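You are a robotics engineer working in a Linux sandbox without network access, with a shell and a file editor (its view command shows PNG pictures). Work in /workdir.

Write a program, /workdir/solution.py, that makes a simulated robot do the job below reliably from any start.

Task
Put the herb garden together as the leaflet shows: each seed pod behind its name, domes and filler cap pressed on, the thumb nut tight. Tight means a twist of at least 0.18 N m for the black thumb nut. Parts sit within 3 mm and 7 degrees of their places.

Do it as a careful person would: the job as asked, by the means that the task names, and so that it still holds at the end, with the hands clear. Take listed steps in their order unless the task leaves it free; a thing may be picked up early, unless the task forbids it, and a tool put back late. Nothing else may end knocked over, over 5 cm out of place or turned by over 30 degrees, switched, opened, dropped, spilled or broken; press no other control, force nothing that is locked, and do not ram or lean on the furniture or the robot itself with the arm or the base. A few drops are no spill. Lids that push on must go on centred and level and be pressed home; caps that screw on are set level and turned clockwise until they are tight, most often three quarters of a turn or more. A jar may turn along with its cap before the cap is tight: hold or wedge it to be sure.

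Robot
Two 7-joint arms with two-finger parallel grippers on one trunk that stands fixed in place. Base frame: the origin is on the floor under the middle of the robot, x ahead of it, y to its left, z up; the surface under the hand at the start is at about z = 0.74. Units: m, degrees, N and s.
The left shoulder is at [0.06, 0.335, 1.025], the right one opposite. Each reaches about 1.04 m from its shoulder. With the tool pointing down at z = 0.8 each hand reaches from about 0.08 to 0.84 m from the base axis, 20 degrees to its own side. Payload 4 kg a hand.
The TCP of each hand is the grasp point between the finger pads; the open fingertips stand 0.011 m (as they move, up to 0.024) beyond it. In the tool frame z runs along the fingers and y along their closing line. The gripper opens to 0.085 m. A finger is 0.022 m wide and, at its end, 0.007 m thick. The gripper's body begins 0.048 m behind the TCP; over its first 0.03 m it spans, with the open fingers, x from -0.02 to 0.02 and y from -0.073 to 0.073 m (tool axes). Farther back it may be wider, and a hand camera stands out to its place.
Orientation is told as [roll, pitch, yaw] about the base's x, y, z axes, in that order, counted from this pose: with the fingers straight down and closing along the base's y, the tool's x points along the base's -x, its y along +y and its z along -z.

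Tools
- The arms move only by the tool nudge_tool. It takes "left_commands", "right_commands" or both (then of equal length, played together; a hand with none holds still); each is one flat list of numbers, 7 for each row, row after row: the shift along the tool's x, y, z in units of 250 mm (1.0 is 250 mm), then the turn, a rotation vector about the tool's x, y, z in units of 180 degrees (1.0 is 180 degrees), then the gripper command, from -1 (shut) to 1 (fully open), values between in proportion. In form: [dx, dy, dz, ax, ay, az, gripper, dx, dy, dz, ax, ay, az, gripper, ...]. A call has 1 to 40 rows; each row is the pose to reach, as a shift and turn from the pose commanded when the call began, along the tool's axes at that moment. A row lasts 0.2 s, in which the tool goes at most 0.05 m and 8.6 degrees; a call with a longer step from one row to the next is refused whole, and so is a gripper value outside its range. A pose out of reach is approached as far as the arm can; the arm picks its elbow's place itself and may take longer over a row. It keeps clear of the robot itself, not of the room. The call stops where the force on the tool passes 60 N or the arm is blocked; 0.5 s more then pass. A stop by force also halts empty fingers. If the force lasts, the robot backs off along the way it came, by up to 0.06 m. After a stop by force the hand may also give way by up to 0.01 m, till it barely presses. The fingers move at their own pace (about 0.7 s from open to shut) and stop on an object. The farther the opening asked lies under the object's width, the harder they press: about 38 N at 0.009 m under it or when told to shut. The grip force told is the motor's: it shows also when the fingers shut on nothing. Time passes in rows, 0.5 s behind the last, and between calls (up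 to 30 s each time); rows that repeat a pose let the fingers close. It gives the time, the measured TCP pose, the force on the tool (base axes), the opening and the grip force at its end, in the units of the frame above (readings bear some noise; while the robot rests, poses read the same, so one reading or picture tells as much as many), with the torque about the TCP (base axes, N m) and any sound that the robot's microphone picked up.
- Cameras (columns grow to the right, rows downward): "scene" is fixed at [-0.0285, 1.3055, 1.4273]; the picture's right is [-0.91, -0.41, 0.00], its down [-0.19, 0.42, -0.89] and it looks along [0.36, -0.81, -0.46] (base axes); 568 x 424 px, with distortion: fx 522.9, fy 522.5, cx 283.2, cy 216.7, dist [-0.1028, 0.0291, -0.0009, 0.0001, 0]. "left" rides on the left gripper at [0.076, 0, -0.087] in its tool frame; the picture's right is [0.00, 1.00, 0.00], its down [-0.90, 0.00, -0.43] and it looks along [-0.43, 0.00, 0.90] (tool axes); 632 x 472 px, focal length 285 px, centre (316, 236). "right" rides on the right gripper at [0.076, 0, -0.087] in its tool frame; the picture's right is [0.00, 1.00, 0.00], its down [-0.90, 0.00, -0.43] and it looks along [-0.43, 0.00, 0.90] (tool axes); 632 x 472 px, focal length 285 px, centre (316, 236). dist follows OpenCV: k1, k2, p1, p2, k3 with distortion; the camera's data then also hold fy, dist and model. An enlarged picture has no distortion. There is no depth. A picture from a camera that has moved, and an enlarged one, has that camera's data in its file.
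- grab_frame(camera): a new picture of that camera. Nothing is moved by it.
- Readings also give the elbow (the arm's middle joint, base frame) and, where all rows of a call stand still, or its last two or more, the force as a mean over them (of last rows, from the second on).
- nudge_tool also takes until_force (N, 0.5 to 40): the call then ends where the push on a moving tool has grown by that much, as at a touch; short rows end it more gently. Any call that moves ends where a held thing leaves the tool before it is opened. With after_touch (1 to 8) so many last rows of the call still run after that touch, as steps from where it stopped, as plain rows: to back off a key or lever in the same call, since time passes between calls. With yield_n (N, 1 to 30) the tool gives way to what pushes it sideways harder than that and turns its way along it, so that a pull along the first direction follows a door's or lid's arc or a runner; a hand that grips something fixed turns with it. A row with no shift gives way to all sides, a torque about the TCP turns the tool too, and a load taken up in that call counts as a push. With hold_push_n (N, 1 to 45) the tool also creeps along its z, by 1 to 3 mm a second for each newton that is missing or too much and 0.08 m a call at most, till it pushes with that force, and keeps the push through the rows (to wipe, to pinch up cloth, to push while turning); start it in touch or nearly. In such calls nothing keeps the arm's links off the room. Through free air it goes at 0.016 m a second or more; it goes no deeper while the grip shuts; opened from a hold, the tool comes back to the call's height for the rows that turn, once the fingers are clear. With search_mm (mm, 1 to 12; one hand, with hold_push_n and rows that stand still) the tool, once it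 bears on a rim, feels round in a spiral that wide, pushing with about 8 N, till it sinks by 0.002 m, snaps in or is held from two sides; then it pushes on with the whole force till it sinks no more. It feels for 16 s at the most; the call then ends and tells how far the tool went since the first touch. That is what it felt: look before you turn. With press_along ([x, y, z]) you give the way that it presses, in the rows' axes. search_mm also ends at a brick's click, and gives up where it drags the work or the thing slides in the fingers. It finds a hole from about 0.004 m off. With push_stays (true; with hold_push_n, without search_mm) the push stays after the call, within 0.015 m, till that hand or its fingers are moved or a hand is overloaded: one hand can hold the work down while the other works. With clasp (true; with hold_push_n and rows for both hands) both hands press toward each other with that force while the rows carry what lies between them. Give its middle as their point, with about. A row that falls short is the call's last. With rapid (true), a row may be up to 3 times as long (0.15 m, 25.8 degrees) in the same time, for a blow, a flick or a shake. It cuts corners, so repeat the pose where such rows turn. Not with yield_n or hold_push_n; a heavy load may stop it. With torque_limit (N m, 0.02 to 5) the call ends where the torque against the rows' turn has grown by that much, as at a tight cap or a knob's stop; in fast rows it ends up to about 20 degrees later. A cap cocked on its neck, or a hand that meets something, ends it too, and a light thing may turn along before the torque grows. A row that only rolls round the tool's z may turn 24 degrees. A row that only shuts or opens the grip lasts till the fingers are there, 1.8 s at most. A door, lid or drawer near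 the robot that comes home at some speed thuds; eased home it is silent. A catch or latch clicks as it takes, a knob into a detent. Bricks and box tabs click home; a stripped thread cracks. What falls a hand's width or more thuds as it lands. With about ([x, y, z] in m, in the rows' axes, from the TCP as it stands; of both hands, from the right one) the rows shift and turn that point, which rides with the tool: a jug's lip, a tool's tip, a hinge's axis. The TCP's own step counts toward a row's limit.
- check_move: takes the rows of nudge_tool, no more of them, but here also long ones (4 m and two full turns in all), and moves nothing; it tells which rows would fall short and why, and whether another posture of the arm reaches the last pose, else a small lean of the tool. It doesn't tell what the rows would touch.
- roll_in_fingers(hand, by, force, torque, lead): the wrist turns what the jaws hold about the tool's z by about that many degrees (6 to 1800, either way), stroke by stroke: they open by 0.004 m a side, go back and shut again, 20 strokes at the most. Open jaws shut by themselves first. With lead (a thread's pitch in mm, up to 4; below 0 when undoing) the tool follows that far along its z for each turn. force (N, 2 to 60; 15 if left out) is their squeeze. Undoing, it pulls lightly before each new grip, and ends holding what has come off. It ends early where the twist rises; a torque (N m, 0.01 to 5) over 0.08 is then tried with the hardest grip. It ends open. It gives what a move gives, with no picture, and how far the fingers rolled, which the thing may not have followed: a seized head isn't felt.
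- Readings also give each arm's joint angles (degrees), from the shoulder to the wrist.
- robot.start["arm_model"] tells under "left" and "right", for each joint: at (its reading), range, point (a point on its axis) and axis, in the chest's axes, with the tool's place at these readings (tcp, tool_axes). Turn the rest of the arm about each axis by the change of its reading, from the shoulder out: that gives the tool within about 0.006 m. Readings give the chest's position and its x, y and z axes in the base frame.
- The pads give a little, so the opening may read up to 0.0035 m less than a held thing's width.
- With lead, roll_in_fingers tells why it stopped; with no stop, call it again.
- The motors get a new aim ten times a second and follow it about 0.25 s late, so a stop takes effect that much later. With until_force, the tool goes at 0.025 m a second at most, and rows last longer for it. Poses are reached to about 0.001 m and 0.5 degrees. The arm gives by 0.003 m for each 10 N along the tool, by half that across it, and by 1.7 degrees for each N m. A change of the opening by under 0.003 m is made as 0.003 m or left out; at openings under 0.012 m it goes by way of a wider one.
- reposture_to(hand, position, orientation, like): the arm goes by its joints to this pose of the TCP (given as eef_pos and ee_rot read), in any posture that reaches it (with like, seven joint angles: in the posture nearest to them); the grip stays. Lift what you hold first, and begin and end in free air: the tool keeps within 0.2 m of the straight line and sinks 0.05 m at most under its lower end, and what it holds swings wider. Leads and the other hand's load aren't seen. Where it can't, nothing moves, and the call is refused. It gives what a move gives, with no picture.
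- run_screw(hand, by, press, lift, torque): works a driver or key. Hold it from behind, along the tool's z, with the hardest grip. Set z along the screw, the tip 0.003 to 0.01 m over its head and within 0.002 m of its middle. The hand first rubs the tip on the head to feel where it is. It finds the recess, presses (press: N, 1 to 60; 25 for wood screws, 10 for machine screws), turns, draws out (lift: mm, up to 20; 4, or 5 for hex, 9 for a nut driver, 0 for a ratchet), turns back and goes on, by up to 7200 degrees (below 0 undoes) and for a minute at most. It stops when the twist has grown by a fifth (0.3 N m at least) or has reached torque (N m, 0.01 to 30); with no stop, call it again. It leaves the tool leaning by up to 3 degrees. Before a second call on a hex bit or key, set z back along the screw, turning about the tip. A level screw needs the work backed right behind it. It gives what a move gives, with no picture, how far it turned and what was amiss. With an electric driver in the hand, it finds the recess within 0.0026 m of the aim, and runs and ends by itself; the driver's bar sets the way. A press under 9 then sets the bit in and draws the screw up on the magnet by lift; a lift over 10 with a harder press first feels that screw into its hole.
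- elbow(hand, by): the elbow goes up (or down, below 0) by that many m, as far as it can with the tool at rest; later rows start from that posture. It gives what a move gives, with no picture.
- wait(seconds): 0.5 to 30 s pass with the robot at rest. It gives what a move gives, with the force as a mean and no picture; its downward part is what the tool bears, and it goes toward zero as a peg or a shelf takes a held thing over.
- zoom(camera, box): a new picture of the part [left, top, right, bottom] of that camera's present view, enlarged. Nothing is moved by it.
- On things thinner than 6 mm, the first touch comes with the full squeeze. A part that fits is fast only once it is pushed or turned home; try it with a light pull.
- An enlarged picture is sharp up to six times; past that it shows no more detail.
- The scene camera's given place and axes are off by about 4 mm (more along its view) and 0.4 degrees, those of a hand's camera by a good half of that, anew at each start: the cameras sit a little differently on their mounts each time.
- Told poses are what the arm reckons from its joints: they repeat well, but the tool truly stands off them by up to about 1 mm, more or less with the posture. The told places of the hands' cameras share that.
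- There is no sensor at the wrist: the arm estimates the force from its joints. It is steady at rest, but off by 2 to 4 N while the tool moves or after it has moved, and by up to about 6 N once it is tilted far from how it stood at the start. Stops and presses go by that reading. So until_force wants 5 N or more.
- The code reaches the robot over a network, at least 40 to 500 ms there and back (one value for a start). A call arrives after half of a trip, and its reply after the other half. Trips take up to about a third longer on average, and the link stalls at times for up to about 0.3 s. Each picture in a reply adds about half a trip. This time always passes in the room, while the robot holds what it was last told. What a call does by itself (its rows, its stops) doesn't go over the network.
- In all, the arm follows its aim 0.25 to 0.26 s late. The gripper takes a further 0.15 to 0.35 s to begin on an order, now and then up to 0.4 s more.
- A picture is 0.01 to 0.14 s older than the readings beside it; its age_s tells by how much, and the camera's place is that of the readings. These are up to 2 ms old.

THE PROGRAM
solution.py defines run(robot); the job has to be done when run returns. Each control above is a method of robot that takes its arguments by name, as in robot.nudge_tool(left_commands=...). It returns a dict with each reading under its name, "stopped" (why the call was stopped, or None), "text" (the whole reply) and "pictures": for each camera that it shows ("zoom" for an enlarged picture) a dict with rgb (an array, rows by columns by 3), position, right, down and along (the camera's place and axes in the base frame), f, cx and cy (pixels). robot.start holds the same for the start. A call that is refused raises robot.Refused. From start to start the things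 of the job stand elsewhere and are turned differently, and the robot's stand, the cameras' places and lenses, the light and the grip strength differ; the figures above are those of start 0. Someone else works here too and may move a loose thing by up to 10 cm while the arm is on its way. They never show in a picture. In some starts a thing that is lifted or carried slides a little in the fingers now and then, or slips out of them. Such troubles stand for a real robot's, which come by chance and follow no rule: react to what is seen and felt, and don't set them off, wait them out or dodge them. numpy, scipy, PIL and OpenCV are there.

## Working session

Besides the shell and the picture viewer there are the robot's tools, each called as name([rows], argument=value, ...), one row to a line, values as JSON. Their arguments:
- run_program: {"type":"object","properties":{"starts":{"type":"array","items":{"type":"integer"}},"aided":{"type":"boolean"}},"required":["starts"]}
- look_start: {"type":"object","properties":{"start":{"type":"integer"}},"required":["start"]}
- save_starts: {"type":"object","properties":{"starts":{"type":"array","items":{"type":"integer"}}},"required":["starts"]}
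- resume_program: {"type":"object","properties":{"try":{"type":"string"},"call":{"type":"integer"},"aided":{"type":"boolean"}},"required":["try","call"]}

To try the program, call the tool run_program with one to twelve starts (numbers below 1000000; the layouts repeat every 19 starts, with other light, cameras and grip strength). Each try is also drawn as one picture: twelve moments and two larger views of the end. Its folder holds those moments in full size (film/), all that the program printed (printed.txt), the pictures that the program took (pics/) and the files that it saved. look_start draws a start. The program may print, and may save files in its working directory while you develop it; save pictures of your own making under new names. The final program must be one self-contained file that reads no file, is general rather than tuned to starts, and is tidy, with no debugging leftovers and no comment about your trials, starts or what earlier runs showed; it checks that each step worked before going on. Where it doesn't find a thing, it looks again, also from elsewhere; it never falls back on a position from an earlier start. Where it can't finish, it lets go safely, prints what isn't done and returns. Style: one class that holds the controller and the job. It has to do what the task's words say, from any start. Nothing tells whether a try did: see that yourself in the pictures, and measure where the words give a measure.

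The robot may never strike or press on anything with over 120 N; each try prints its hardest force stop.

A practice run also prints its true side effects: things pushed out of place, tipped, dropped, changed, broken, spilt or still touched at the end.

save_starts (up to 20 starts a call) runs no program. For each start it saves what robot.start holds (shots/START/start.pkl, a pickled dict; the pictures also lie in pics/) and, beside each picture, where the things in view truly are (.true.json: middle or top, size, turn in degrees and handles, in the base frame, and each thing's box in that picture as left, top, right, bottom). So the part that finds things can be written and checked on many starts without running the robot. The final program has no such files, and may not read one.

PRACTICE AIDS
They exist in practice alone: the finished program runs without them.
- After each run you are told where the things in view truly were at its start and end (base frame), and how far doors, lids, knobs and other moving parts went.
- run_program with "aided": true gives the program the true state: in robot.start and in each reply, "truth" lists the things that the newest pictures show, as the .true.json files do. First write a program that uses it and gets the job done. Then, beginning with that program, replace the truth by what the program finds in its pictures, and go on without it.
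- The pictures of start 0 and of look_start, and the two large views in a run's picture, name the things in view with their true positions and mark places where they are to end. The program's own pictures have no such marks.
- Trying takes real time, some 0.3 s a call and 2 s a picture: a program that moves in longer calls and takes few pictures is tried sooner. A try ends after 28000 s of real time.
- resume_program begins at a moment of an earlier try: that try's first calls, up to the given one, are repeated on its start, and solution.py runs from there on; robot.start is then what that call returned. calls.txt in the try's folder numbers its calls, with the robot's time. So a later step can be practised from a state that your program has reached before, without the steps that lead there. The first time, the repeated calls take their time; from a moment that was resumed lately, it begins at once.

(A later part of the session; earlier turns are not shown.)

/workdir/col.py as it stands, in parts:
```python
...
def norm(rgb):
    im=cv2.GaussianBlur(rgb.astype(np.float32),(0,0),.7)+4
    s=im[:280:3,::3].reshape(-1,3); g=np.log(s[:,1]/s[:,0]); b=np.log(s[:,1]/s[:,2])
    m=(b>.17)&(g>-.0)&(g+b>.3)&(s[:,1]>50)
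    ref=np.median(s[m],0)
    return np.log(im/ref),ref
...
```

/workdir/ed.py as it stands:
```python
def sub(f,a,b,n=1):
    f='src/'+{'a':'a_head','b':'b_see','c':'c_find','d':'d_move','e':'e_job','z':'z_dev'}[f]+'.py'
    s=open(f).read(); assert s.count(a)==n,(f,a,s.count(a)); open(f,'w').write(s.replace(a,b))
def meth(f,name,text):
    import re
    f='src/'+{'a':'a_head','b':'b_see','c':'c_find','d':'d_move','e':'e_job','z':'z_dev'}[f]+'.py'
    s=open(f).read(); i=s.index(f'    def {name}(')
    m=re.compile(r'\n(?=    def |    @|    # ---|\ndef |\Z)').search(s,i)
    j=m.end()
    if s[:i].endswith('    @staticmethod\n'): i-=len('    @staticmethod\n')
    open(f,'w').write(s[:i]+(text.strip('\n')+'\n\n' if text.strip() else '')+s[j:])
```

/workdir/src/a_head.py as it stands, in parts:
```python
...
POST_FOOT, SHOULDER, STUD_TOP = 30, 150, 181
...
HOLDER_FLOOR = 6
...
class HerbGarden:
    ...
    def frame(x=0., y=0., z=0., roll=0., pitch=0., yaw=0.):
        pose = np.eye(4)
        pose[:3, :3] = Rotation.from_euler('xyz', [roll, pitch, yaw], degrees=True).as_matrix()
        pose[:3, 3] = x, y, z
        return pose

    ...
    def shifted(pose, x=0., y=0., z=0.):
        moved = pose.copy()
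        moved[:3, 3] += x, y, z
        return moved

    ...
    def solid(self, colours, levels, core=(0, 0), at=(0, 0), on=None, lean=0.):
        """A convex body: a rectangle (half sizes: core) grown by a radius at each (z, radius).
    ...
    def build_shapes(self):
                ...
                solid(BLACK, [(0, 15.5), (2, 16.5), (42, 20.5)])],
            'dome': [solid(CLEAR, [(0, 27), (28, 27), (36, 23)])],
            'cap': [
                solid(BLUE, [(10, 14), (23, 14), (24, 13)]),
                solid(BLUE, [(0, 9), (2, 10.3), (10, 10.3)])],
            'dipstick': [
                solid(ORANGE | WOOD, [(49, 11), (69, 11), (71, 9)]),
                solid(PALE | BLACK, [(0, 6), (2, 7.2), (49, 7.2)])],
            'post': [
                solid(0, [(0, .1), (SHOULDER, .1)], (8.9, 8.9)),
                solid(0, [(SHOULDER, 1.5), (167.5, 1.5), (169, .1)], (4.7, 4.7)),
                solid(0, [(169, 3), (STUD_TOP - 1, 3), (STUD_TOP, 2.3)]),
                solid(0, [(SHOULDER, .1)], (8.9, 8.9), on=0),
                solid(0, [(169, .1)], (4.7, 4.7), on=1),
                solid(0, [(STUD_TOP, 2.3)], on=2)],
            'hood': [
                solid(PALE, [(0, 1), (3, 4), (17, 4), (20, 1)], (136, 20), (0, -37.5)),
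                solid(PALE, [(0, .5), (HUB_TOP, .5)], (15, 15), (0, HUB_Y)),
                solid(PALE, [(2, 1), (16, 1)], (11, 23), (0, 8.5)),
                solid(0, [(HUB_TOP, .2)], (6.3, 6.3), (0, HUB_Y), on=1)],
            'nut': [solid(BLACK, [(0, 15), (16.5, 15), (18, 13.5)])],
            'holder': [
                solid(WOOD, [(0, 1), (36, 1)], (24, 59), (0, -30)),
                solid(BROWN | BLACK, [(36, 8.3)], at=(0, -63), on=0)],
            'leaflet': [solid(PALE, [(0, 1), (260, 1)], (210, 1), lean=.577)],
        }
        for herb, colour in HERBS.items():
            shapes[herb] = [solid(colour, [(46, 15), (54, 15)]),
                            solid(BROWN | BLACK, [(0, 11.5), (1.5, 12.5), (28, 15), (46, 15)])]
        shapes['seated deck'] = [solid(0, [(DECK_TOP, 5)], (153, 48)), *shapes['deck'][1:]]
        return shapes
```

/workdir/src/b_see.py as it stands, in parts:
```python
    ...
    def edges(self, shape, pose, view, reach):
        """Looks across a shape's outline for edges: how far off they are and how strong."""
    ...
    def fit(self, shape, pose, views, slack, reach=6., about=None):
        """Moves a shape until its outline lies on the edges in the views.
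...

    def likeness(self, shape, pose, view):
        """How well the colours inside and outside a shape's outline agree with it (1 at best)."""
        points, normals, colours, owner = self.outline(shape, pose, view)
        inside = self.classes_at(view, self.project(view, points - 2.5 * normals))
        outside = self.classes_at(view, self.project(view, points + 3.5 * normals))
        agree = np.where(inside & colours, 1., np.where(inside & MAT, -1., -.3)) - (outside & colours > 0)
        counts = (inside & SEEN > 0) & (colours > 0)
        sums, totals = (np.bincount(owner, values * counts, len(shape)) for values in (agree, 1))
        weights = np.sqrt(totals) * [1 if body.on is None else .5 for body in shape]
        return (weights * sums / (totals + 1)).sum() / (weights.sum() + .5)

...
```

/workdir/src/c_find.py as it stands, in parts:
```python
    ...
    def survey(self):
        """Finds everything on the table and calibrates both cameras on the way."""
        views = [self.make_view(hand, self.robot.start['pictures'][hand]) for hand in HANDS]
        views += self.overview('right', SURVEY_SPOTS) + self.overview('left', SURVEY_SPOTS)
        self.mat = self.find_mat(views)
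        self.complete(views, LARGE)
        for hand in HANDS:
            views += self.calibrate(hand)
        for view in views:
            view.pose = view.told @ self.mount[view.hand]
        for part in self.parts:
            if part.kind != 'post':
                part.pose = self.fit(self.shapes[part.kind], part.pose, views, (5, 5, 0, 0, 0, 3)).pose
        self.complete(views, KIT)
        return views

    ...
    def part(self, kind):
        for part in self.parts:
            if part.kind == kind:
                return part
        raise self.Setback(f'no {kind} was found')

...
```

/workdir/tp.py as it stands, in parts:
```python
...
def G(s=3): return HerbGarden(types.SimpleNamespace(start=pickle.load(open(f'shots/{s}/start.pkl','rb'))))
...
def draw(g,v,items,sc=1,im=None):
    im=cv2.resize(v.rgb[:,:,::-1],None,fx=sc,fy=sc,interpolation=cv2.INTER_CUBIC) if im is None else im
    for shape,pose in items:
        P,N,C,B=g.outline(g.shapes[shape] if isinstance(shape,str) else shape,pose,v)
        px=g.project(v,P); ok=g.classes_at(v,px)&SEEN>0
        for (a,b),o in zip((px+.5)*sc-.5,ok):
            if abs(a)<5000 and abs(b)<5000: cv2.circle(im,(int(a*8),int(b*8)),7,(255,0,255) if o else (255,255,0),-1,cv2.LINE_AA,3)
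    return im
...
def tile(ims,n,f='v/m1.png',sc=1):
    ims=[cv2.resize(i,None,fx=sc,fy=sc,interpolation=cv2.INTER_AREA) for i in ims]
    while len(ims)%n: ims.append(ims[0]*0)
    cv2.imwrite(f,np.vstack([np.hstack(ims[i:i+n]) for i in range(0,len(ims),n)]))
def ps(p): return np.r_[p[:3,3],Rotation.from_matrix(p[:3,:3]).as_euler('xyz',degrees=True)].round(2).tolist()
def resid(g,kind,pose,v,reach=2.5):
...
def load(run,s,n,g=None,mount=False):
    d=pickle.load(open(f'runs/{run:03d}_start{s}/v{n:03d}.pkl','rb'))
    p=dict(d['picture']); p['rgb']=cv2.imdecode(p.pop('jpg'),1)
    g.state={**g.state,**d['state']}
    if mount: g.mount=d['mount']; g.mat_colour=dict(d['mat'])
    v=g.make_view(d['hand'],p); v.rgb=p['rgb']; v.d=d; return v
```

View /workdir/runs/014_start9/film.png

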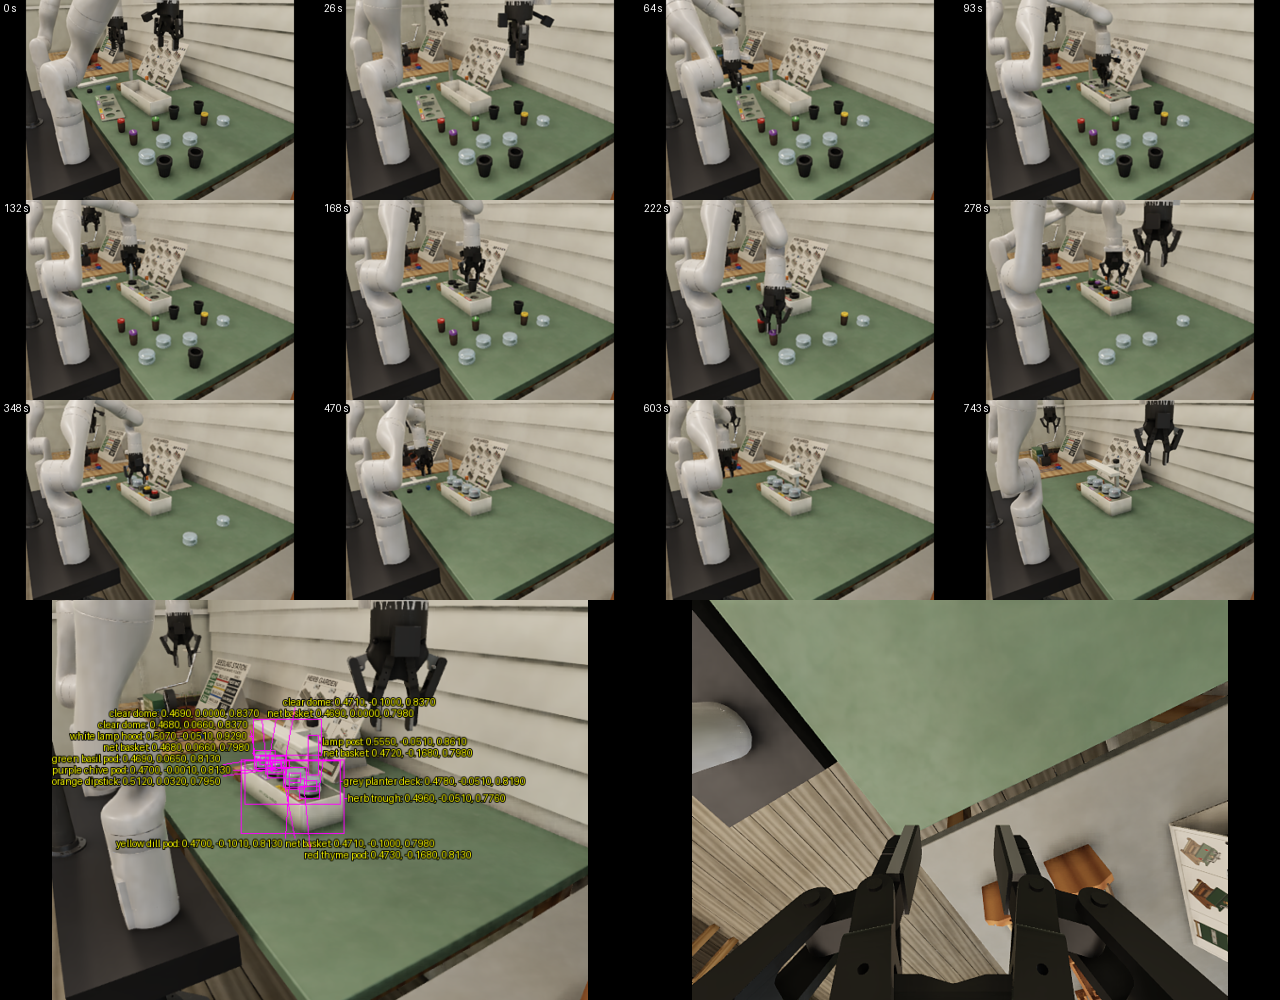

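```bash
cd /workdir && ls runs/014_start9 | head -20; ls runs/014_start9/film; cat tp.py; cat vw.py; cat dry.py
```

```text
calls.txt
film
film.png
log.txt
pics
printed.txt
solution.py
v000.pkl
v001.pkl
v002.pkl
v003.pkl
v004.pkl
v005.pkl
v006.pkl
v007.pkl
v008.pkl
v009.pkl
v010.pkl
v011.pkl
v012.pkl
00_0s.png
01_26s.png
02_64s.png
03_93s.png
04_132s.png
05_168s.png
06_222s.png
07_278s.png
08_348s.png
09_470s.png
10_603s.png
11_743s.png
import pickle,numpy as np,cv2,time,types
from scipy.spatial.transform import Rotation
src=''.join(open('src/'+f).read() for f in('a_head.py','b_see.py','c_find.py','d_move.py','e_job.py'))
exec(src)
def G(s=3): return HerbGarden(types.SimpleNamespace(start=pickle.load(open(f'shots/{s}/start.pkl','rb'))))
def pv(g,f,hand='left',gap=.085):
    p=pickle.load(open(f,'rb'))
    Rc=np.c_[p['right'],p['down'],p['along']]; M=np.array([[0,1,0],[-.9025,0,-.4307],[-.4307,0,.9025]]).T
    R=Rc@M.T; t=np.array(p['position'])-R@[.076,0,-.087]
    g.state=dict(g.state); g.state[hand+'_eef_pos']=t; g.state[hand+'_ee_rot']=Rotation.from_matrix(R@np.diag([-1,1,-1.])).as_euler('xyz',degrees=True); g.state[hand+'_finger_gap']=gap
    v=g.make_view(hand,p); v.rgb=p['rgb']; return v
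def draw(g,v,items,sc=1,im=None):
    im=cv2.resize(v.rgb[:,:,::-1],None,fx=sc,fy=sc,interpolation=cv2.INTER_CUBIC) if im is None else im
    for shape,pose in items:
        P,N,C,B=g.outline(g.shapes[shape] if isinstance(shape,str) else shape,pose,v)
        px=g.project(v,P); ok=g.classes_at(v,px)&SEEN>0
        for (a,b),o in zip((px+.5)*sc-.5,ok):
            if abs(a)<5000 and abs(b)<5000: cv2.circle(im,(int(a*8),int(b*8)),7,(255,0,255) if o else (255,255,0),-1,cv2.LINE_AA,3)
    return im
def cls(v):
    im=np.zeros((*v.classes.shape,3),np.uint8)
    for c,col in((SEEN,(128,0,128)),(MAT,(60,110,60)),(PALE,(230,230,230)),(BLACK,(70,70,70)),(BROWN,(20,60,110)),(WOOD,(100,160,200)),(CLEAR,(255,220,150)),(BLUE,(255,0,0)),(PURPLE,(220,0,160)),(RED,(0,0,255)),(ORANGE,(0,130,255)),(YELLOW,(0,240,255)),(GREEN,(0,255,0))): im[v.classes&c>0]=col
    return im
def tile(ims,n,f='v/m1.png',sc=1):
    ims=[cv2.resize(i,None,fx=sc,fy=sc,interpolation=cv2.INTER_AREA) for i in ims]
    while len(ims)%n: ims.append(ims[0]*0)
    cv2.imwrite(f,np.vstack([np.hstack(ims[i:i+n]) for i in range(0,len(ims),n)]))
def ps(p): return np.r_[p[:3,3],Rotation.from_matrix(p[:3,:3]).as_euler('xyz',degrees=True)].round(2).tolist()
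def resid(g,kind,pose,v,reach=2.5):
    shape=g.shapes[kind]; P,N,C,B=g.outline(shape,pose,v); ok=g.classes_at(v,g.project(v,P))&SEEN>0; B=B[ok]
    e=g.edges(shape,pose,v,reach); sc=e.strength*np.exp(-.5*(e.offsets/1.2)**2); k=sc.argmax(1); i=np.arange(len(k)); o=e.offsets[i,k]; good=sc[i,k]>.05
    n=e.normals@pose[:3,:3]; out=[]
    for b in np.unique(B):
        m=good&(B==b)
        if m.sum()<8: continue
        A=np.c_[n[m,0],n[m,1],n[m,0]**2,n[m,1]**2]; x=np.linalg.solve(A.T@A+.05*np.eye(4),A.T@o[m]); out.append(f'{b}:{x.round(1).tolist()}')
    return ' '.join(out)
def load(run,s,n,g=None,mount=False):
    d=pickle.load(open(f'runs/{run:03d}_start{s}/v{n:03d}.pkl','rb'))
    p=dict(d['picture']); p['rgb']=cv2.imdecode(p.pop('jpg'),1)
    g.state={**g.state,**d['state']}
    if mount: g.mount=d['mount']; g.mat_colour=dict(d['mat'])
    v=g.make_view(d['hand'],p); v.rgb=p['rgb']; v.d=d; return v
from tp import *
import sys
# vw.py run start:view ... [scale]
ims=[]; run=int(sys.argv[1])
for a in sys.argv[2:]:
    s,n=map(int,a.split(':')); g=G(s%19); v=load(run,s,n,g,True); d=v.d
    items=[(k if not(k=='deck' and pl) else 'seated deck',p) for k,p,pl in d['parts'] if not(d['hold'] and k==d['hold'][0] and not pl and KIT[k]==1) and k!='leaflet']
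    if d['hold']: items.append((d['hold'][0],v.tool@d['hold'][1]))
    items=[(k,p) for k,p in items if ((p[:3,3]-v.pose[:3,3])@v.pose[:3,2])>20]
    im=cv2.resize(draw(g,v,items,1.5),(948,708)); cv2.putText(im,f"{a} {d['tag']}",(5,700),0,.8,(255,255,255),2); ims.append(im)
n=len(ims); tile(ims,1 if n==1 else 2 if n<5 else 3,sc=1 if n<3 else .8 if n<5 else .62)
from tp import *
import sys,traceback
class Fake:
    class Refused(Exception): pass
def dry(s):
    g=G(s); g.robot=Fake(); g.mount,g.parts,g.mat=pickle.load(open(f'v/survey{s}.pkl','rb')); g.state=dict(g.state)
    st=dict(t=0,calls=0,width=None); out=[]
    def call(control,**kw):
        h='left' if 'left_commands' in kw else 'right'; rows=np.reshape(kw[h+'_commands'],(-1,7))
        d=np.diff(np.vstack([np.zeros(7),rows]),axis=0); assert len(rows)<=40 and np.linalg.norm(d[:,:3],axis=1).max()<=.2 and abs(rows[:,6]).max()<=1
        r=rows[-1]; M=np.eye(4); M[:3,3]=r[:3]*250; M[:3,:3]=Rotation.from_rotvec(r[3:6]*np.pi).as_matrix(); T=g.tool(h)@M
        g.state[h+'_eef_pos']=T[:3,3]/1000; g.state[h+'_ee_rot']=Rotation.from_matrix((T@DOWN)[:3,:3]).as_euler('xyz',degrees=True)
        gap=(r[6]+1)/2*85; g.state[h+'_finger_gap']=max(gap,st['width'] or 0)/1000; g.state[h+'_grip_force']=20; g.state[h+'_wrist_torque']=[0,0,.5]
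        g.state[h+'_joint angles']=[0]*6+[(g.swing(h,T)-180)*(-1 if h=='left' else 1)]
        st['t']+=len(rows)*.2+.7; st['calls']+=1
        return dict(stopped='torque' if 'torque_limit' in kw else None)
    g.call=call; g.look=lambda *a:None; g.locate=lambda *a:True; g.locate_held=g.locate_base=lambda *a:None
    g.survey=lambda:None; g.read_labels=lambda v:list(HERBS)
    pp=g.plan_pick
    def plan_pick(part,place,*a):
        r=pp(part,place,*a); st['width']=GRIPS[part.kind].width
        out.append(f"{part.kind[:4]}:{r.hand[0]}{r.lean or ''}{'' if place.base else '~'}({r.cost:.0f})" if r else part.kind+':none'); return r
    g.plan_pick=plan_pick
    def rec(): raise SystemExit
    g.recover=rec
    t=time.time(); p0=g.part('trough').pose
    try: g.run()
    except SystemExit: pass
    print(s,f"{time.time()-t:.0f}s sim{st['t']:.0f} calls{st['calls']} drag{(g.part('trough').pose-p0)[:2,3]}",*out,flush=True)
for s in sys.argv[1:]: dry(int(s))
```

```bash
cd /workdir && tail -n 62 runs/014_start9/log.txt | sed 's/stopped in row \([0-9]*\) ([a-z]* hand): /@\1 /; s/, / /g' | tr -d "'[]{}" | cut -c1-150 | awk 'NR<16 || NR>44'
```

```text
609 c267   . r 1  272.6 249.5 768.3 0.1 -0.2 -135.0 F -1.0 -1.4 1.9 Tz 0.08 g 29.7 16.8 q7 -14.2  
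609 c267 pick  (48s)
615 c268   . r 27  618.0 -86.8 987.4 0.5 0.0 -30.3 F 0.8 -1.6 1.0 Tz 0.2 g 29.7 16.4 q7 125.6  
615 c269 view 69 right aim
615 c269 locate_held (-1.1 0.5 28.6 -179.8 0.1 45.0 ) (0s)
615 c270 view 70 right aim
615 c270 locate_base (hood 506.7 -53.5 920.1 0.2 0.0 -88.5 err-0.4 -0.5 3.1 yaw-89.0 tilt4) (0s)
615 c270 aim  (39s)
618 c271   . r 6  550.5 -51.9 984.1 0.0 0.0 -29.8 F 0.5 -1.2 0.1 Tz 0.02 g 29.7 16.8 q7 120.2  
619 c272   . r 4 until_force: 6 551.4 -52.1 974.7 0.1 -0.6 -29.8 F 1.2 0.2 3.8 Tz 0.04 g 29.7 17.1 q7 119.9  
619 c272 insert  (57s)
626 c273   . r 13 hold_push_n: 5 552.0 -52.5 973.3 -0.5 -0.1 75.1 F -0.1 0.5 6.0 Tz 0.12 g 29.7 16.5 q7 -111.9  
628 c274   . r 1  552.0 -52.5 973.3 -0.5 0.0 75.1 F 0.6 0.3 1.3 Tz 0.1 g 42.4 0.1 q7 -112.0  
633 c275   . r 12  551.7 -53.2 969.7 -0.3 -0.6 -14.9 F 0.8 1.2 -1.2 Tz 0.04 g 42.4 0.1 q7 102.7  
634 c276   . r 1  551.5 -52.6 970.5 -0.3 -0.6 -14.9 F 0.8 0.6 1.5 Tz 0.03 g 29.7 16.2 q7 102.7  
714 c306   . r 1  552.1 -51.8 965.2 -0.4 -0.3 81.5 F 0.8 -0.2 -0.2 Tz 0.08 g 42.1 0.0 q7 -106.6  
719 c307   . r 11  552.5 -52.2 966.1 0.5 -0.3 -14.6 F 0.9 -1.6 -1.0 Tz 0.08 g 42.1 0.0 q7 106.3  
720 c308   . r 1  552.4 -52.3 965.5 0.5 -0.3 -14.8 F 0.9 -1.5 -0.3 Tz 0.19 g 29.7 16.8 q7 106.2  
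726 c309   . r 12 torque_limit: 0.2 551.7 -52.6 964.9 -0.4 -0.3 75.3 F 1.8 -0.4 -1.5 Tz 0.11 g 29.7 16.4 q7 -104.8  
727 c310   . r 1  551.7 -52.7 965.0 -0.3 -0.4 75.2 F 0.7 -0.7 -1.5 Tz 0.11 g 42.1 0.0 q7 -104.9  
732 c311   . r 12  551.6 -53.1 964.4 0.6 -0.3 -15.2 F -0.3 -1.3 -0.6 Tz 0.21 g 42.1 0.1 q7 102.5  
733 c312   . r 1  552.2 -52.2 964.7 0.6 -0.4 -15.3 F 1.0 -2.4 -1.7 Tz 0.16 g 29.7 16.8 q7 102.4  
734 c313   . r 12 torque_limit: 0.2 552.8 -51.2 964.4 0.5 0.1 -42.7 F 1.6 -0.6 -0.3 Tz 0.08 g 30.0 18.7 q7 83.4 @3 the torque grew by the amount asked
735 c314   . r 1  552.9 -50.9 964.5 0.4 0.1 -42.4 F 1.6 -0.6 -0.3 Tz 0.04 g 29.7 41.3 q7 83.7  
736 c315   . r 2  552.7 -50.7 964.5 0.5 0.0 -46.7 F 2.3 0.4 -0.8 Tz 0.47 g 29.7 40.8 q7 79.7  
737 c316   . r 2  552.7 -50.8 964.5 0.5 0.2 -51.4 F 4.0 0.8 0.2 Tz 0.58 g 29.7 41.2 q7 75.6  
737 c316 tighten  (942s)
738 c317   . r 1  552.5 -51.5 964.2 0.5 0.1 -52.4 F 0.8 -0.3 0.6 Tz 0.07 g 38.9 0.1 q7 74.7  
740 c318   . r 2  551.8 -51.5 1009.5 0.6 0.2 -52.4 F 1.0 -1.0 -2.8 Tz 0.09 g 38.9 0.1 q7 76.8  
740 c319 view 71 right inspect
740 c319 inspect (nut ) (5s)
740 c319 install nut ================ (1062s)
743 c320   . r 13  402.0 -520.9 1071.1 0.3 -0.2 -118.6 F 1.5 -0.5 0.1 Tz 0.2 g 38.9 0.1 q7 78.8  
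```

```bash
cd /workdir && grep -n "locate_held\|inspect" runs/014_start9/log.txt | cut -c1-150 | tr -d "'[]{}," | head -40; grep -h "view" runs/014_start9/log.txt | awk '{printf "%s:%s ", $4,$6}'
```

```text
48:91 c41 locate_held (0.2 0.1 35.4 -179.5 0.3 89.9 err-0.2 0.7 0.3 yaw-89.0 tilt0) (0s)
59:111 c48 view 18 right inspect
60:111 c48 inspect (deck err-0.2 -0.9 0.0 yaw-89.0 tilt0) (5s)
72:125 c55 locate_held (0.1 0.3 66.5 -179.7 -0.4 -75.1 err-0.4 -0.2 -0.6 yaw121.0 tilt0) (0s)
80:132 c60 view 21 right inspect
81:132 c60 inspect (basket err0.7 0.9 0.0 yaw121.0 tilt0) (5s)
93:149 c67 locate_held (-1.3 0.8 66.5 -179.7 -0.4 15.1 err-0.0 -0.2 0.1 yaw-178.0 tilt0) (0s)
101:157 c72 view 24 right inspect
102:157 c72 inspect (basket err0.6 -0.5 0.0 yaw-177.0 tilt0) (4s)
114:168 c79 locate_held (-0.5 0.9 65.9 179.7 0.2 59.9 err0.0 0.0 -0.1 yaw-172.0 tilt0) (0s)
122:176 c84 view 27 right inspect
123:176 c84 inspect (basket err-0.1 0.4 -0.0 yaw-172.0 tilt0) (3s)
135:186 c91 locate_held (-0.2 0.5 66.3 179.6 0.0 60.1 err0.1 0.1 -0.5 yaw-162.0 tilt0) (0s)
143:195 c96 view 30 right inspect
144:195 c96 inspect (basket err-0.0 0.6 -0.0 yaw-161.0 tilt0) (4s)
156:206 c103 locate_held (-1.0 0.1 66.1 179.4 -0.1 59.7 err-0.8 -0.3 0.2 yaw-77.0 tilt1) (0s)
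164:214 c108 view 33 right inspect
165:214 c108 inspect (basil err-0.1 0.8 0.0 yaw-77.0 tilt0) (3s)
177:227 c115 locate_held (12.4 -0.1 67.4 -168.8 10.7 45.8 err-0.8 -0.2 -0.5 yaw-55.0 tilt0) (0s)
185:234 c120 view 36 right inspect
186:234 c120 inspect (chive err0.2 -1.3 0.0 yaw-55.0 tilt0) (4s)
198:246 c127 locate_held (0.2 0.1 66.5 180.0 -0.4 45.3 err0.2 0.4 -0.3 yaw38.0 tilt0) (0s)
206:254 c132 view 39 right inspect
207:254 c132 inspect (dill err-1.1 -0.1 -0.0 yaw38.0 tilt0) (6s)
220:271 c140 locate_held (-0.4 -1.3 66.3 180.0 0.4 -149.9 err0.9 -0.5 -1.0 yaw-24.0 tilt0) (0s)
228:278 c145 view 42 left inspect
229:278 c145 inspect (thyme err0.5 0.5 -0.0 yaw-23.0 tilt0) (7s)
242:301 c153 locate_held (2.3 0.7 28.9 -179.7 7.9 0.1 err0.5 0.4 0.4 yaw-1.0 tilt0) (0s)
256:317 c163 view 45 right inspect
257:317 c163 inspect (dome err-0.5 -0.9 0.0 yaw0.0 tilt0) (7s)
269:340 c170 locate_held (0.5 0.5 28.7 -177.9 7.4 15.0 err-0.0 0.7 0.4 yaw0.0 tilt0) (0s)
278:349 c176 view 48 right inspect
279:349 c176 inspect (dome err-1.2 0.2 0.0 yaw0.0 tilt0) (5s)
291:376 c183 locate_held (0.7 0.4 27.7 -179.9 0.2 15.1 err0.4 2.5 -0.9 yaw-28.0 tilt1) (0s)
307:412 c195 view 51 right inspect
308:412 c195 inspect (dome err0.1 -0.7 -0.0 yaw-25.0 tilt0) (12s)
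320:436 c202 locate_held (1.8 0.5 29.6 -179.9 -0.0 44.9 err-11.5 -113.8 39.3 yaw-25.0 tilt0) (0s)
329:446 c208 view 54 right inspect
330:446 c208 inspect (dome err0.7 -65.8 -0.0 yaw-25.0 tilt0) (3s)
342:481 c215 locate_held (3.3 -0.5 36.7 -173.2 -3.7 120.0 ) (0s)
0:survey 1:survey 2:survey 3:survey 4:survey 5:survey 6:survey 7:survey 8:survey 9:survey 10:survey 11:survey 12:survey 13:survey 14:survey 15:survey 16:pick 17:aim 18:inspect 19:pick 20:aim 21:inspect 22:pick 23:aim 24:inspect 25:pick 26:aim 27:inspect 28:pick 29:aim 30:inspect 31:pick 32:aim 33:inspect 34:pick 35:aim 36:inspect 37:pick 38:aim 39:inspect 40:pick 41:aim 42:inspect 43:pick 44:aim 45:inspect 46:pick 47:aim 48:inspect 49:pick 50:aim 51:inspect 52:pick 53:aim 54:inspect 55:pick 56:aim 57:inspect 58:pick 59:aim 60:inspect 61:pick 62:aim 63:inspect 64:pick 65:aim 66:aim 67:inspect 68:pick 69:aim 70:aim 71:inspect 
```

```bash
cd /workdir && python -c "
import pickle
for s,ns in((9,(64,67,70,71)),):
  for n in ns:
    d=pickle.load(open(f'runs/014_start{s}/v{n:03d}.pkl','rb'))
    for t in d['state'].get('truth',[]):
        if any(k in t['name'] for k in('hood','post','trough','nut')): print(n,{k:v for k,v in t.items() if k not in('box','boxes','size')})
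"; cat runs/014_start9/printed.txt | tail -20 | cut -c1-200; ls runs/014_start9/pics | head
```

```text
64 {'name': 'herb trough', 'centre': [0.496, -0.051, 0.776], 'yaw': -89.0, 'tilt': 0, 'foot_top_z': [0.74, 0.812]}
64 {'name': 'lamp post', 'centre': [0.556, -0.05, 0.861], 'yaw': -89.0, 'tilt': 0, 'foot_top_z': [0.77, 0.951]}
64 {'name': 'white lamp hood', 'centre': [0.362, 0.425, 0.75], 'yaw': 7.0, 'tilt': 0, 'foot_top_z': [0.74, 0.76]}
67 {'name': 'herb trough', 'centre': [0.496, -0.051, 0.776], 'yaw': -89.0, 'tilt': 0, 'foot_top_z': [0.74, 0.812]}
67 {'name': 'lamp post', 'centre': [0.555, -0.051, 0.861], 'yaw': -89.0, 'tilt': 1, 'foot_top_z': [0.77, 0.951]}
67 {'name': 'white lamp hood', 'centre': [0.507, -0.053, 0.927], 'yaw': -89.0, 'tilt': 4, 'foot_top_z': [0.912, 0.943]}
70 {'name': 'herb trough', 'centre': [0.496, -0.051, 0.776], 'yaw': -89.0, 'tilt': 0, 'foot_top_z': [0.74, 0.812]}
70 {'name': 'lamp post', 'centre': [0.555, -0.051, 0.861], 'yaw': -89.0, 'tilt': 1, 'foot_top_z': [0.77, 0.951]}
70 {'name': 'white lamp hood', 'centre': [0.507, -0.053, 0.927], 'yaw': -89.0, 'tilt': 4, 'foot_top_z': [0.912, 0.943]}
71 {'name': 'herb trough', 'centre': [0.496, -0.051, 0.776], 'yaw': -89.0, 'tilt': 0, 'foot_top_z': [0.74, 0.812]}
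71 {'name': 'lamp post', 'centre': [0.555, -0.051, 0.861], 'yaw': -89.0, 'tilt': 1, 'foot_top_z': [0.77, 0.951]}
71 {'name': 'white lamp hood', 'centre': [0.507, -0.051, 0.929], 'yaw': -92.0, 'tilt': 1, 'foot_top_z': [0.916, 0.942]}
000_left.json
000_left.png
000_right.json
000_right.png
000_scene.json
000_scene.png
004_right.json
004_right.png
006_right.json
006_right.png
```

```bash
cd /workdir && ls start0 start0/pics; python -c "
import cv2
a=cv2.imread('start0/pics/000_right.png'); b=cv2.imread('start0/pics/000_scene.png'); print(a.shape,b.shape)
f=cv2.imread('runs/014_start9/film.png'); c=f[680:860,200:460]; c=cv2.resize(c,None,fx=2.6,fy=2.6,interpolation=cv2.INTER_CUBIC)
import numpy as np
o=np.zeros((472,632+c.shape[1],3),np.uint8); o[:,:632]=a; o[:c.shape[0],632:]=c; cv2.imwrite('v/m1.png',o)"
```

```text
start0:
pics

start0/pics:
000_left.json
000_left.png
000_right.json
000_right.png
000_scene.json
000_scene.png
(472, 632, 3) (424, 568, 3)
```

View /workdir/v/m1.png

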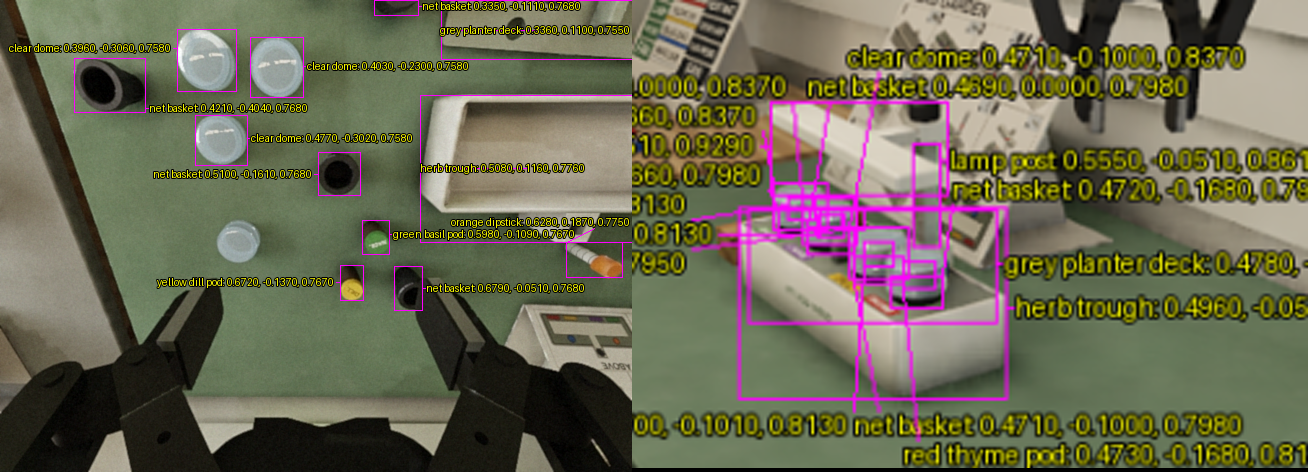

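```bash
cd /workdir && grep -n "locate (post\|locate ('post\|locate_base ('post\|locate_held" runs/014_start0/log.txt | tail -8 | cut -c1-170;  grep -n "('post'" runs/014_start9/log.txt | cut -c1-170 | tail -4; grep -h "view" runs/014_start0/log.txt | awk '{printf "%s:%s ", $4,$6}' | tail -c 700
```

```text
393:562 c262 locate_held ([1.9, 0.1, 37.3, -176.1, 6.7, 30.2], '') (0s)
463:654 c316 locate_held ([8.9, -0.1, 76.5, -179.9, 8.2, 0.3], 'err[0.8, 0.2, 0.4] yaw-150.0 tilt0') (0s)
499:714 c345 locate_held ([9.5, -0.8, 77.1, -179.6, 8.2, 0.4], 'err[0.7, 0.7, 0.6] yaw-150.0 tilt1') (0s)
513:724 c352 locate ('post', True, [569.9, 348.0, 746.0, -0.0, -0.0, -95.9], 'err[-0.1, 3.0, 0.5] yaw-90.0 tilt0') (0s)
520:734 c357 locate_held ([1.6, 0.4, 144.6, 179.8, 0.3, 89.8], 'err[1.1, 0.5, 0.3] yaw-90.0 tilt1') (0s)
541:755 c369 locate_held ([-3.7, 0.4, 26.5, 179.7, -0.2, 90.2], 'err[0.5, -0.4, -0.0] yaw-91.0 tilt0') (0s)
543:755 c370 locate_base ('post', [552.4, 96.8, 770.0, -0.0, 0.0, -89.9], 'err[0.4, -0.2, 0.5] yaw-90.0 tilt0') (0s)
564:786 c383 locate_held ([-1.1, 0.7, 27.0, -179.9, 0.0, 75.0], '') (0s)
376:534 c234 plan_pick ('post', ('left', 270, 0, 34, 0.4)) (0s)
379:536 c236 locate ('post', True, [520.6, 194.4, 746.0, 0.0, -0.0, -94.4], 'err[0.6, -0.6, 0.5] yaw-90.0 tilt0') (0s)
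395:555 c246 inspect ('post', 'err[0.4, -0.5, -0.5] yaw-89.0 tilt0') (8s)
409:569 c254 locate_base ('post', [556.4, -50.6, 770.0, -0.0, 0.0, -88.6], 'err[0.4, -0.6, -0.5] yaw-89.0 tilt0') (0s)
ecover 80:recover 81:recover 82:recover 83:recover 84:recover 85:recover 86:recover 87:recover 88:pick 89:aim 90:recover 91:recover 92:recover 93:recover 94:recover 95:recover 96:recover 97:recover 98:pick 99:aim 100:inspect 101:pick 102:aim 103:inspect 104:pick 105:aim 106:aim 107:inspect 108:pick 109:aim 110:aim 111:recover 112:recover 113:recover 114:recover 115:recover 116:recover 117:recover 118:recover 119:recover 120:recover 121:recover 122:recover 123:recover 124:recover 125:recover 126:recover 127:recover 128:recover 129:recover 130:recover 131:recover 132:recover 133:recover 134:recover 135:recover 136:recover 137:recover 138:recover 139:recover 140:recover 141:recover 142:recover 
```

```bash
cd /workdir && cat > t8.py <<'E'
from tp import *
ims=[]
for s,n in((0,101),(9,61),(0,106),(9,66)):
    g=G(s); v=load(14,s,n,g,True); d=v.d
    t=[t for t in d['state']['truth'] if 'post' in t['name']][0]
    P=g.frame(t['centre'][0]*1000,t['centre'][1]*1000,t['foot_top_z'][0]*1000,yaw=t['yaw'])
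    print(s,n,t['centre'],t['yaw'],t['foot_top_z'],[ps(p) for k,p,_ in d['parts'] if k in('post','holder')])
    ims+= [v.rgb[:,:,::-1].copy(),draw(g,v,[('post',P)],1)]
ims=[i[:,116:516] for i in ims]
tile(ims,4,sc=.9)
E
python t8.py
```

```text
0 101 [0.57, 0.345, 0.836] -90.0 [0.746, 0.927] [[570.92, 345.79, 740.0, 0.0, 0.0, -89.85], [569.55, 348.64, 746.0, -0.0, -0.0, -89.96]]
9 61 [0.52, 0.195, 0.836] -90.0 [0.746, 0.927] [[520.57, 194.34, 740.0, 0.0, 0.0, -89.83], [520.8, 197.04, 746.0, 0.0, 0.0, -89.79]]
0 106 [0.552, 0.097, 0.86] -90.0 [0.77, 0.951] [[570.92, 345.79, 740.0, 0.0, 0.0, -89.85], [552.76, 97.31, 770.0, -0.0, 0.0, -89.93]]
9 66 [0.556, -0.05, 0.861] -89.0 [0.77, 0.951] [[520.57, 194.34, 740.0, 0.0, 0.0, -89.83], [556.42, -50.49, 770.0, -0.0, 0.0, -88.86]]
```

View /workdir/v/m1.png

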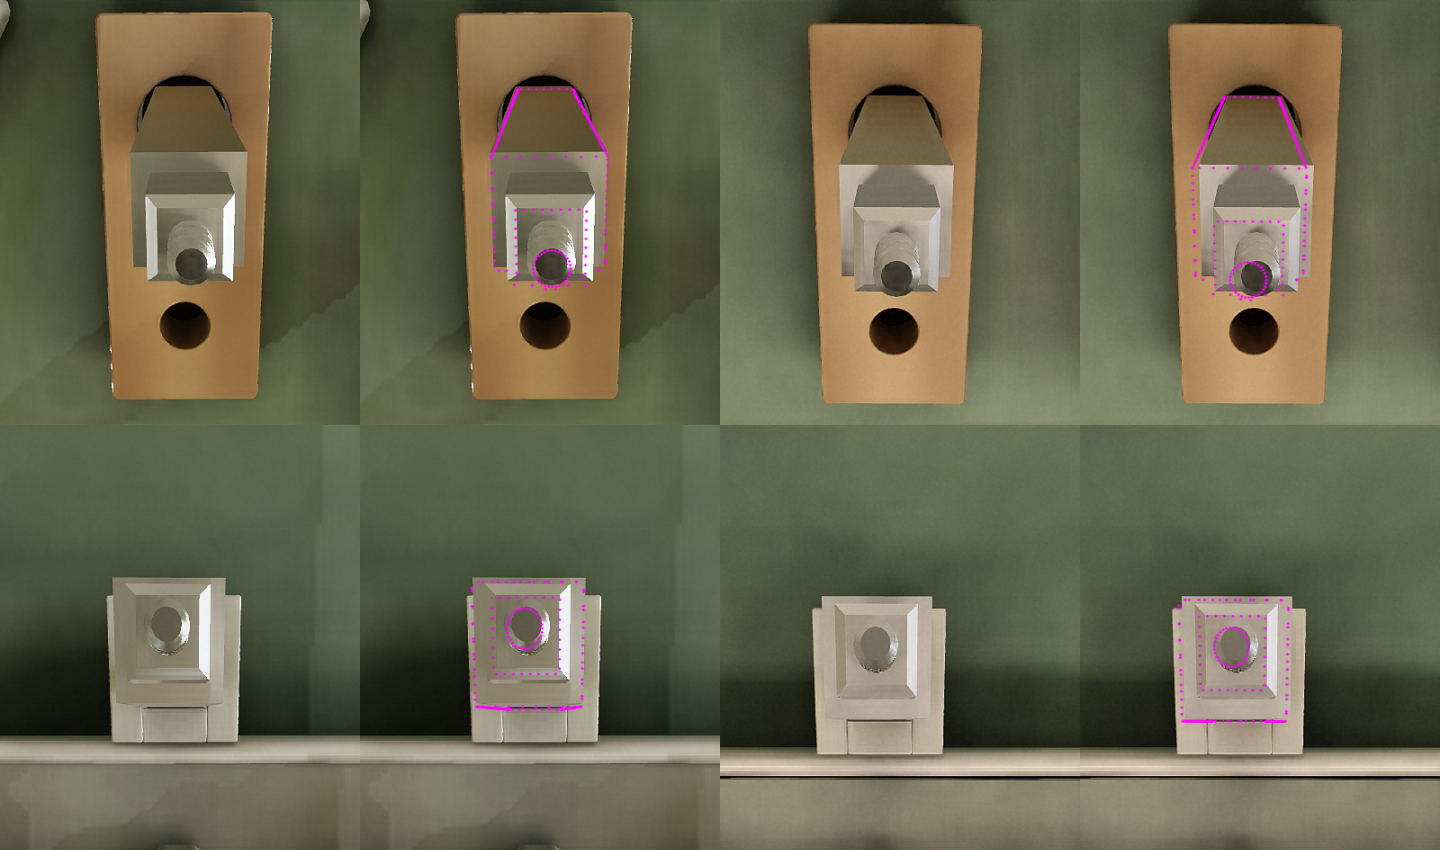

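```bash
cd /workdir && cat > e1.py <<'E'
from ed import *
sub('a',"""            'post': [
                solid(0, [(0, .1), (SHOULDER, .1)], (8.9, 8.9)),
                solid(0, [(SHOULDER, 1.5), (167.5, 1.5), (169, .1)], (4.7, 4.7)),
                solid(0, [(169, 3), (STUD_TOP - 1, 3), (STUD_TOP, 2.3)]),
                solid(0, [(SHOULDER, .1)], (8.9, 8.9), on=0),
                solid(0, [(169, .1)], (4.7, 4.7), on=1),
                solid(0, [(STUD_TOP, 2.3)], on=2)],
""","""            'post head': [
                solid(0, [(SHOULDER, .1)], (8.8, 8.8)),
                solid(0, [(SHOULDER, .1), (167.5, .1)], (5.9, 5.9)),
                solid(0, [(169, 3), (STUD_TOP - 1, 3), (STUD_TOP, 2.1)]),
                solid(0, [(167.5, .1)], (5.9, 5.9), on=1),
                solid(0, [(169, .1)], (4.6, 4.6), on=1),
                solid(0, [(STUD_TOP, 2.1)], on=2)],
""")
sub('a',"""        shapes['seated deck']""","""        shapes['post'] = [solid(0, [(0, .1), (SHOULDER, .1)], (8.8, 8.8)), *shapes['post head'][1:3]]
        shapes['seated deck']""")
sub('b',"""    def likeness(""",'''    def fit_around(self, shape, pose, view, slack, spread):
        """The best of the fine fits begun on a grid round a pose, for shapes with many close edges."""
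        results = [self.fit(shape, self.shifted(pose, x, y), [view], slack, 2.5)
                   for x, y in product(np.arange(-spread, spread + 1, 2), repeat=2)]
        return max(results, key=lambda result: result.match - np.linalg.norm(result.pose - pose) / 100)

    def likeness(''')
sub('c',"""                part.pose = self.fit(self.shapes[part.kind], part.pose, views, (5, 5, 0, 0, 0, 3)).pose
""","""                part.pose = self.fit(self.shapes[part.kind], part.pose, views, (5, 5, 0, 0, 0, 3)).pose
        self.part('post').pose = self.shifted(self.part('holder').pose, z=HOLDER_FLOOR)
""")
E
python e1.py; cat > t8.py <<'E'
from tp import *
ims=[]
for s,n in((0,101),(9,61),(0,106),(9,66)):
    g=G(s); v=load(14,s,n,g,True); d=v.d
    t=[t for t in d['state']['truth'] if 'post' in t['name']][0]
    P=g.frame(t['centre'][0]*1000,t['centre'][1]*1000,t['foot_top_z'][0]*1000,yaw=t['yaw'])
    for off in((0,0),(3,2),(-3,4)):
        t0=time.time(); r=g.fit_around(g.shapes['post head'],g.shifted(P,*off),v,(2,2,0,0,0,1.5),4)
        print(s,n,t['centre'],ps(r.pose),round(r.match,2),round(time.time()-t0,1))
    print(resid(g,'post head',r.pose,v,1.))
    ims+= [draw(g,v,[('post head',r.pose)],2)[200:720,400:860]]
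tile(ims,4,sc=.7)
E
python t8.py
```

```text
0 101 [0.57, 0.345, 0.836] [570.52, 345.12, 746.0, 0.0, 0.0, -89.89] 1.0 0.5
0 101 [0.57, 0.345, 0.836] [570.55, 345.12, 746.0, 0.0, 0.0, -89.94] 1.0 0.4
0 101 [0.57, 0.345, 0.836] [570.53, 345.12, 746.0, 0.0, 0.0, -89.95] 1.0 0.4
0:[-0.0, 0.1, 0.1, 0.1] 3:[0.0, 0.1, 0.1, -0.1] 4:[-0.0, 0.3, -0.2, 0.2] 5:[0.1, -0.3, -0.1, 0.3]
9 61 [0.52, 0.195, 0.836] [520.42, 193.95, 746.0, -0.0, 0.0, -89.98] 1.0 0.5
9 61 [0.52, 0.195, 0.836] [520.43, 193.94, 746.0, 0.0, 0.0, -89.99] 1.0 0.4
9 61 [0.52, 0.195, 0.836] [520.42, 193.94, 746.0, 0.0, 0.0, -89.98] 1.0 0.4
0:[0.0, 0.1, 0.1, 0.1] 3:[0.1, -0.0, -0.0, 0.1] 4:[-0.2, -0.0, 0.0, -0.2] 5:[0.0, -0.2, -0.2, 0.3]
0 106 [0.552, 0.097, 0.86] [552.36, 96.77, 770.0, -0.0, 0.0, -90.25] 0.97 0.5
0 106 [0.552, 0.097, 0.86] [552.37, 96.78, 770.0, 0.0, 0.0, -90.22] 0.98 0.4
0 106 [0.552, 0.097, 0.86] [552.35, 96.81, 770.0, 0.0, 0.0, -90.38] 0.98 0.5
0:[-0.3, 0.0, 0.1, 0.3] 3:[-0.3, 0.1, 0.4, 0.0] 4:[0.0, 0.1, -0.2, -0.0] 5:[0.1, 0.0, -0.2, 0.1]
9 66 [0.556, -0.05, 0.861] [556.28, -50.58, 770.0, -0.0, 0.0, -88.91] 1.0 0.5
9 66 [0.556, -0.05, 0.861] [556.3, -50.58, 770.0, 0.0, 0.0, -88.82] 1.0 0.4
9 66 [0.556, -0.05, 0.861] [556.28, -50.58, 770.0, -0.0, 0.0, -88.87] 1.0 0.4
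0:[-0.3, 0.2, 0.5, 0.2] 3:[-0.0, -0.1, 0.1, 0.2] 4:[-0.0, -0.2, -0.2, 0.2] 5:[-0.2, -0.4, 0.1, 0.4]
```

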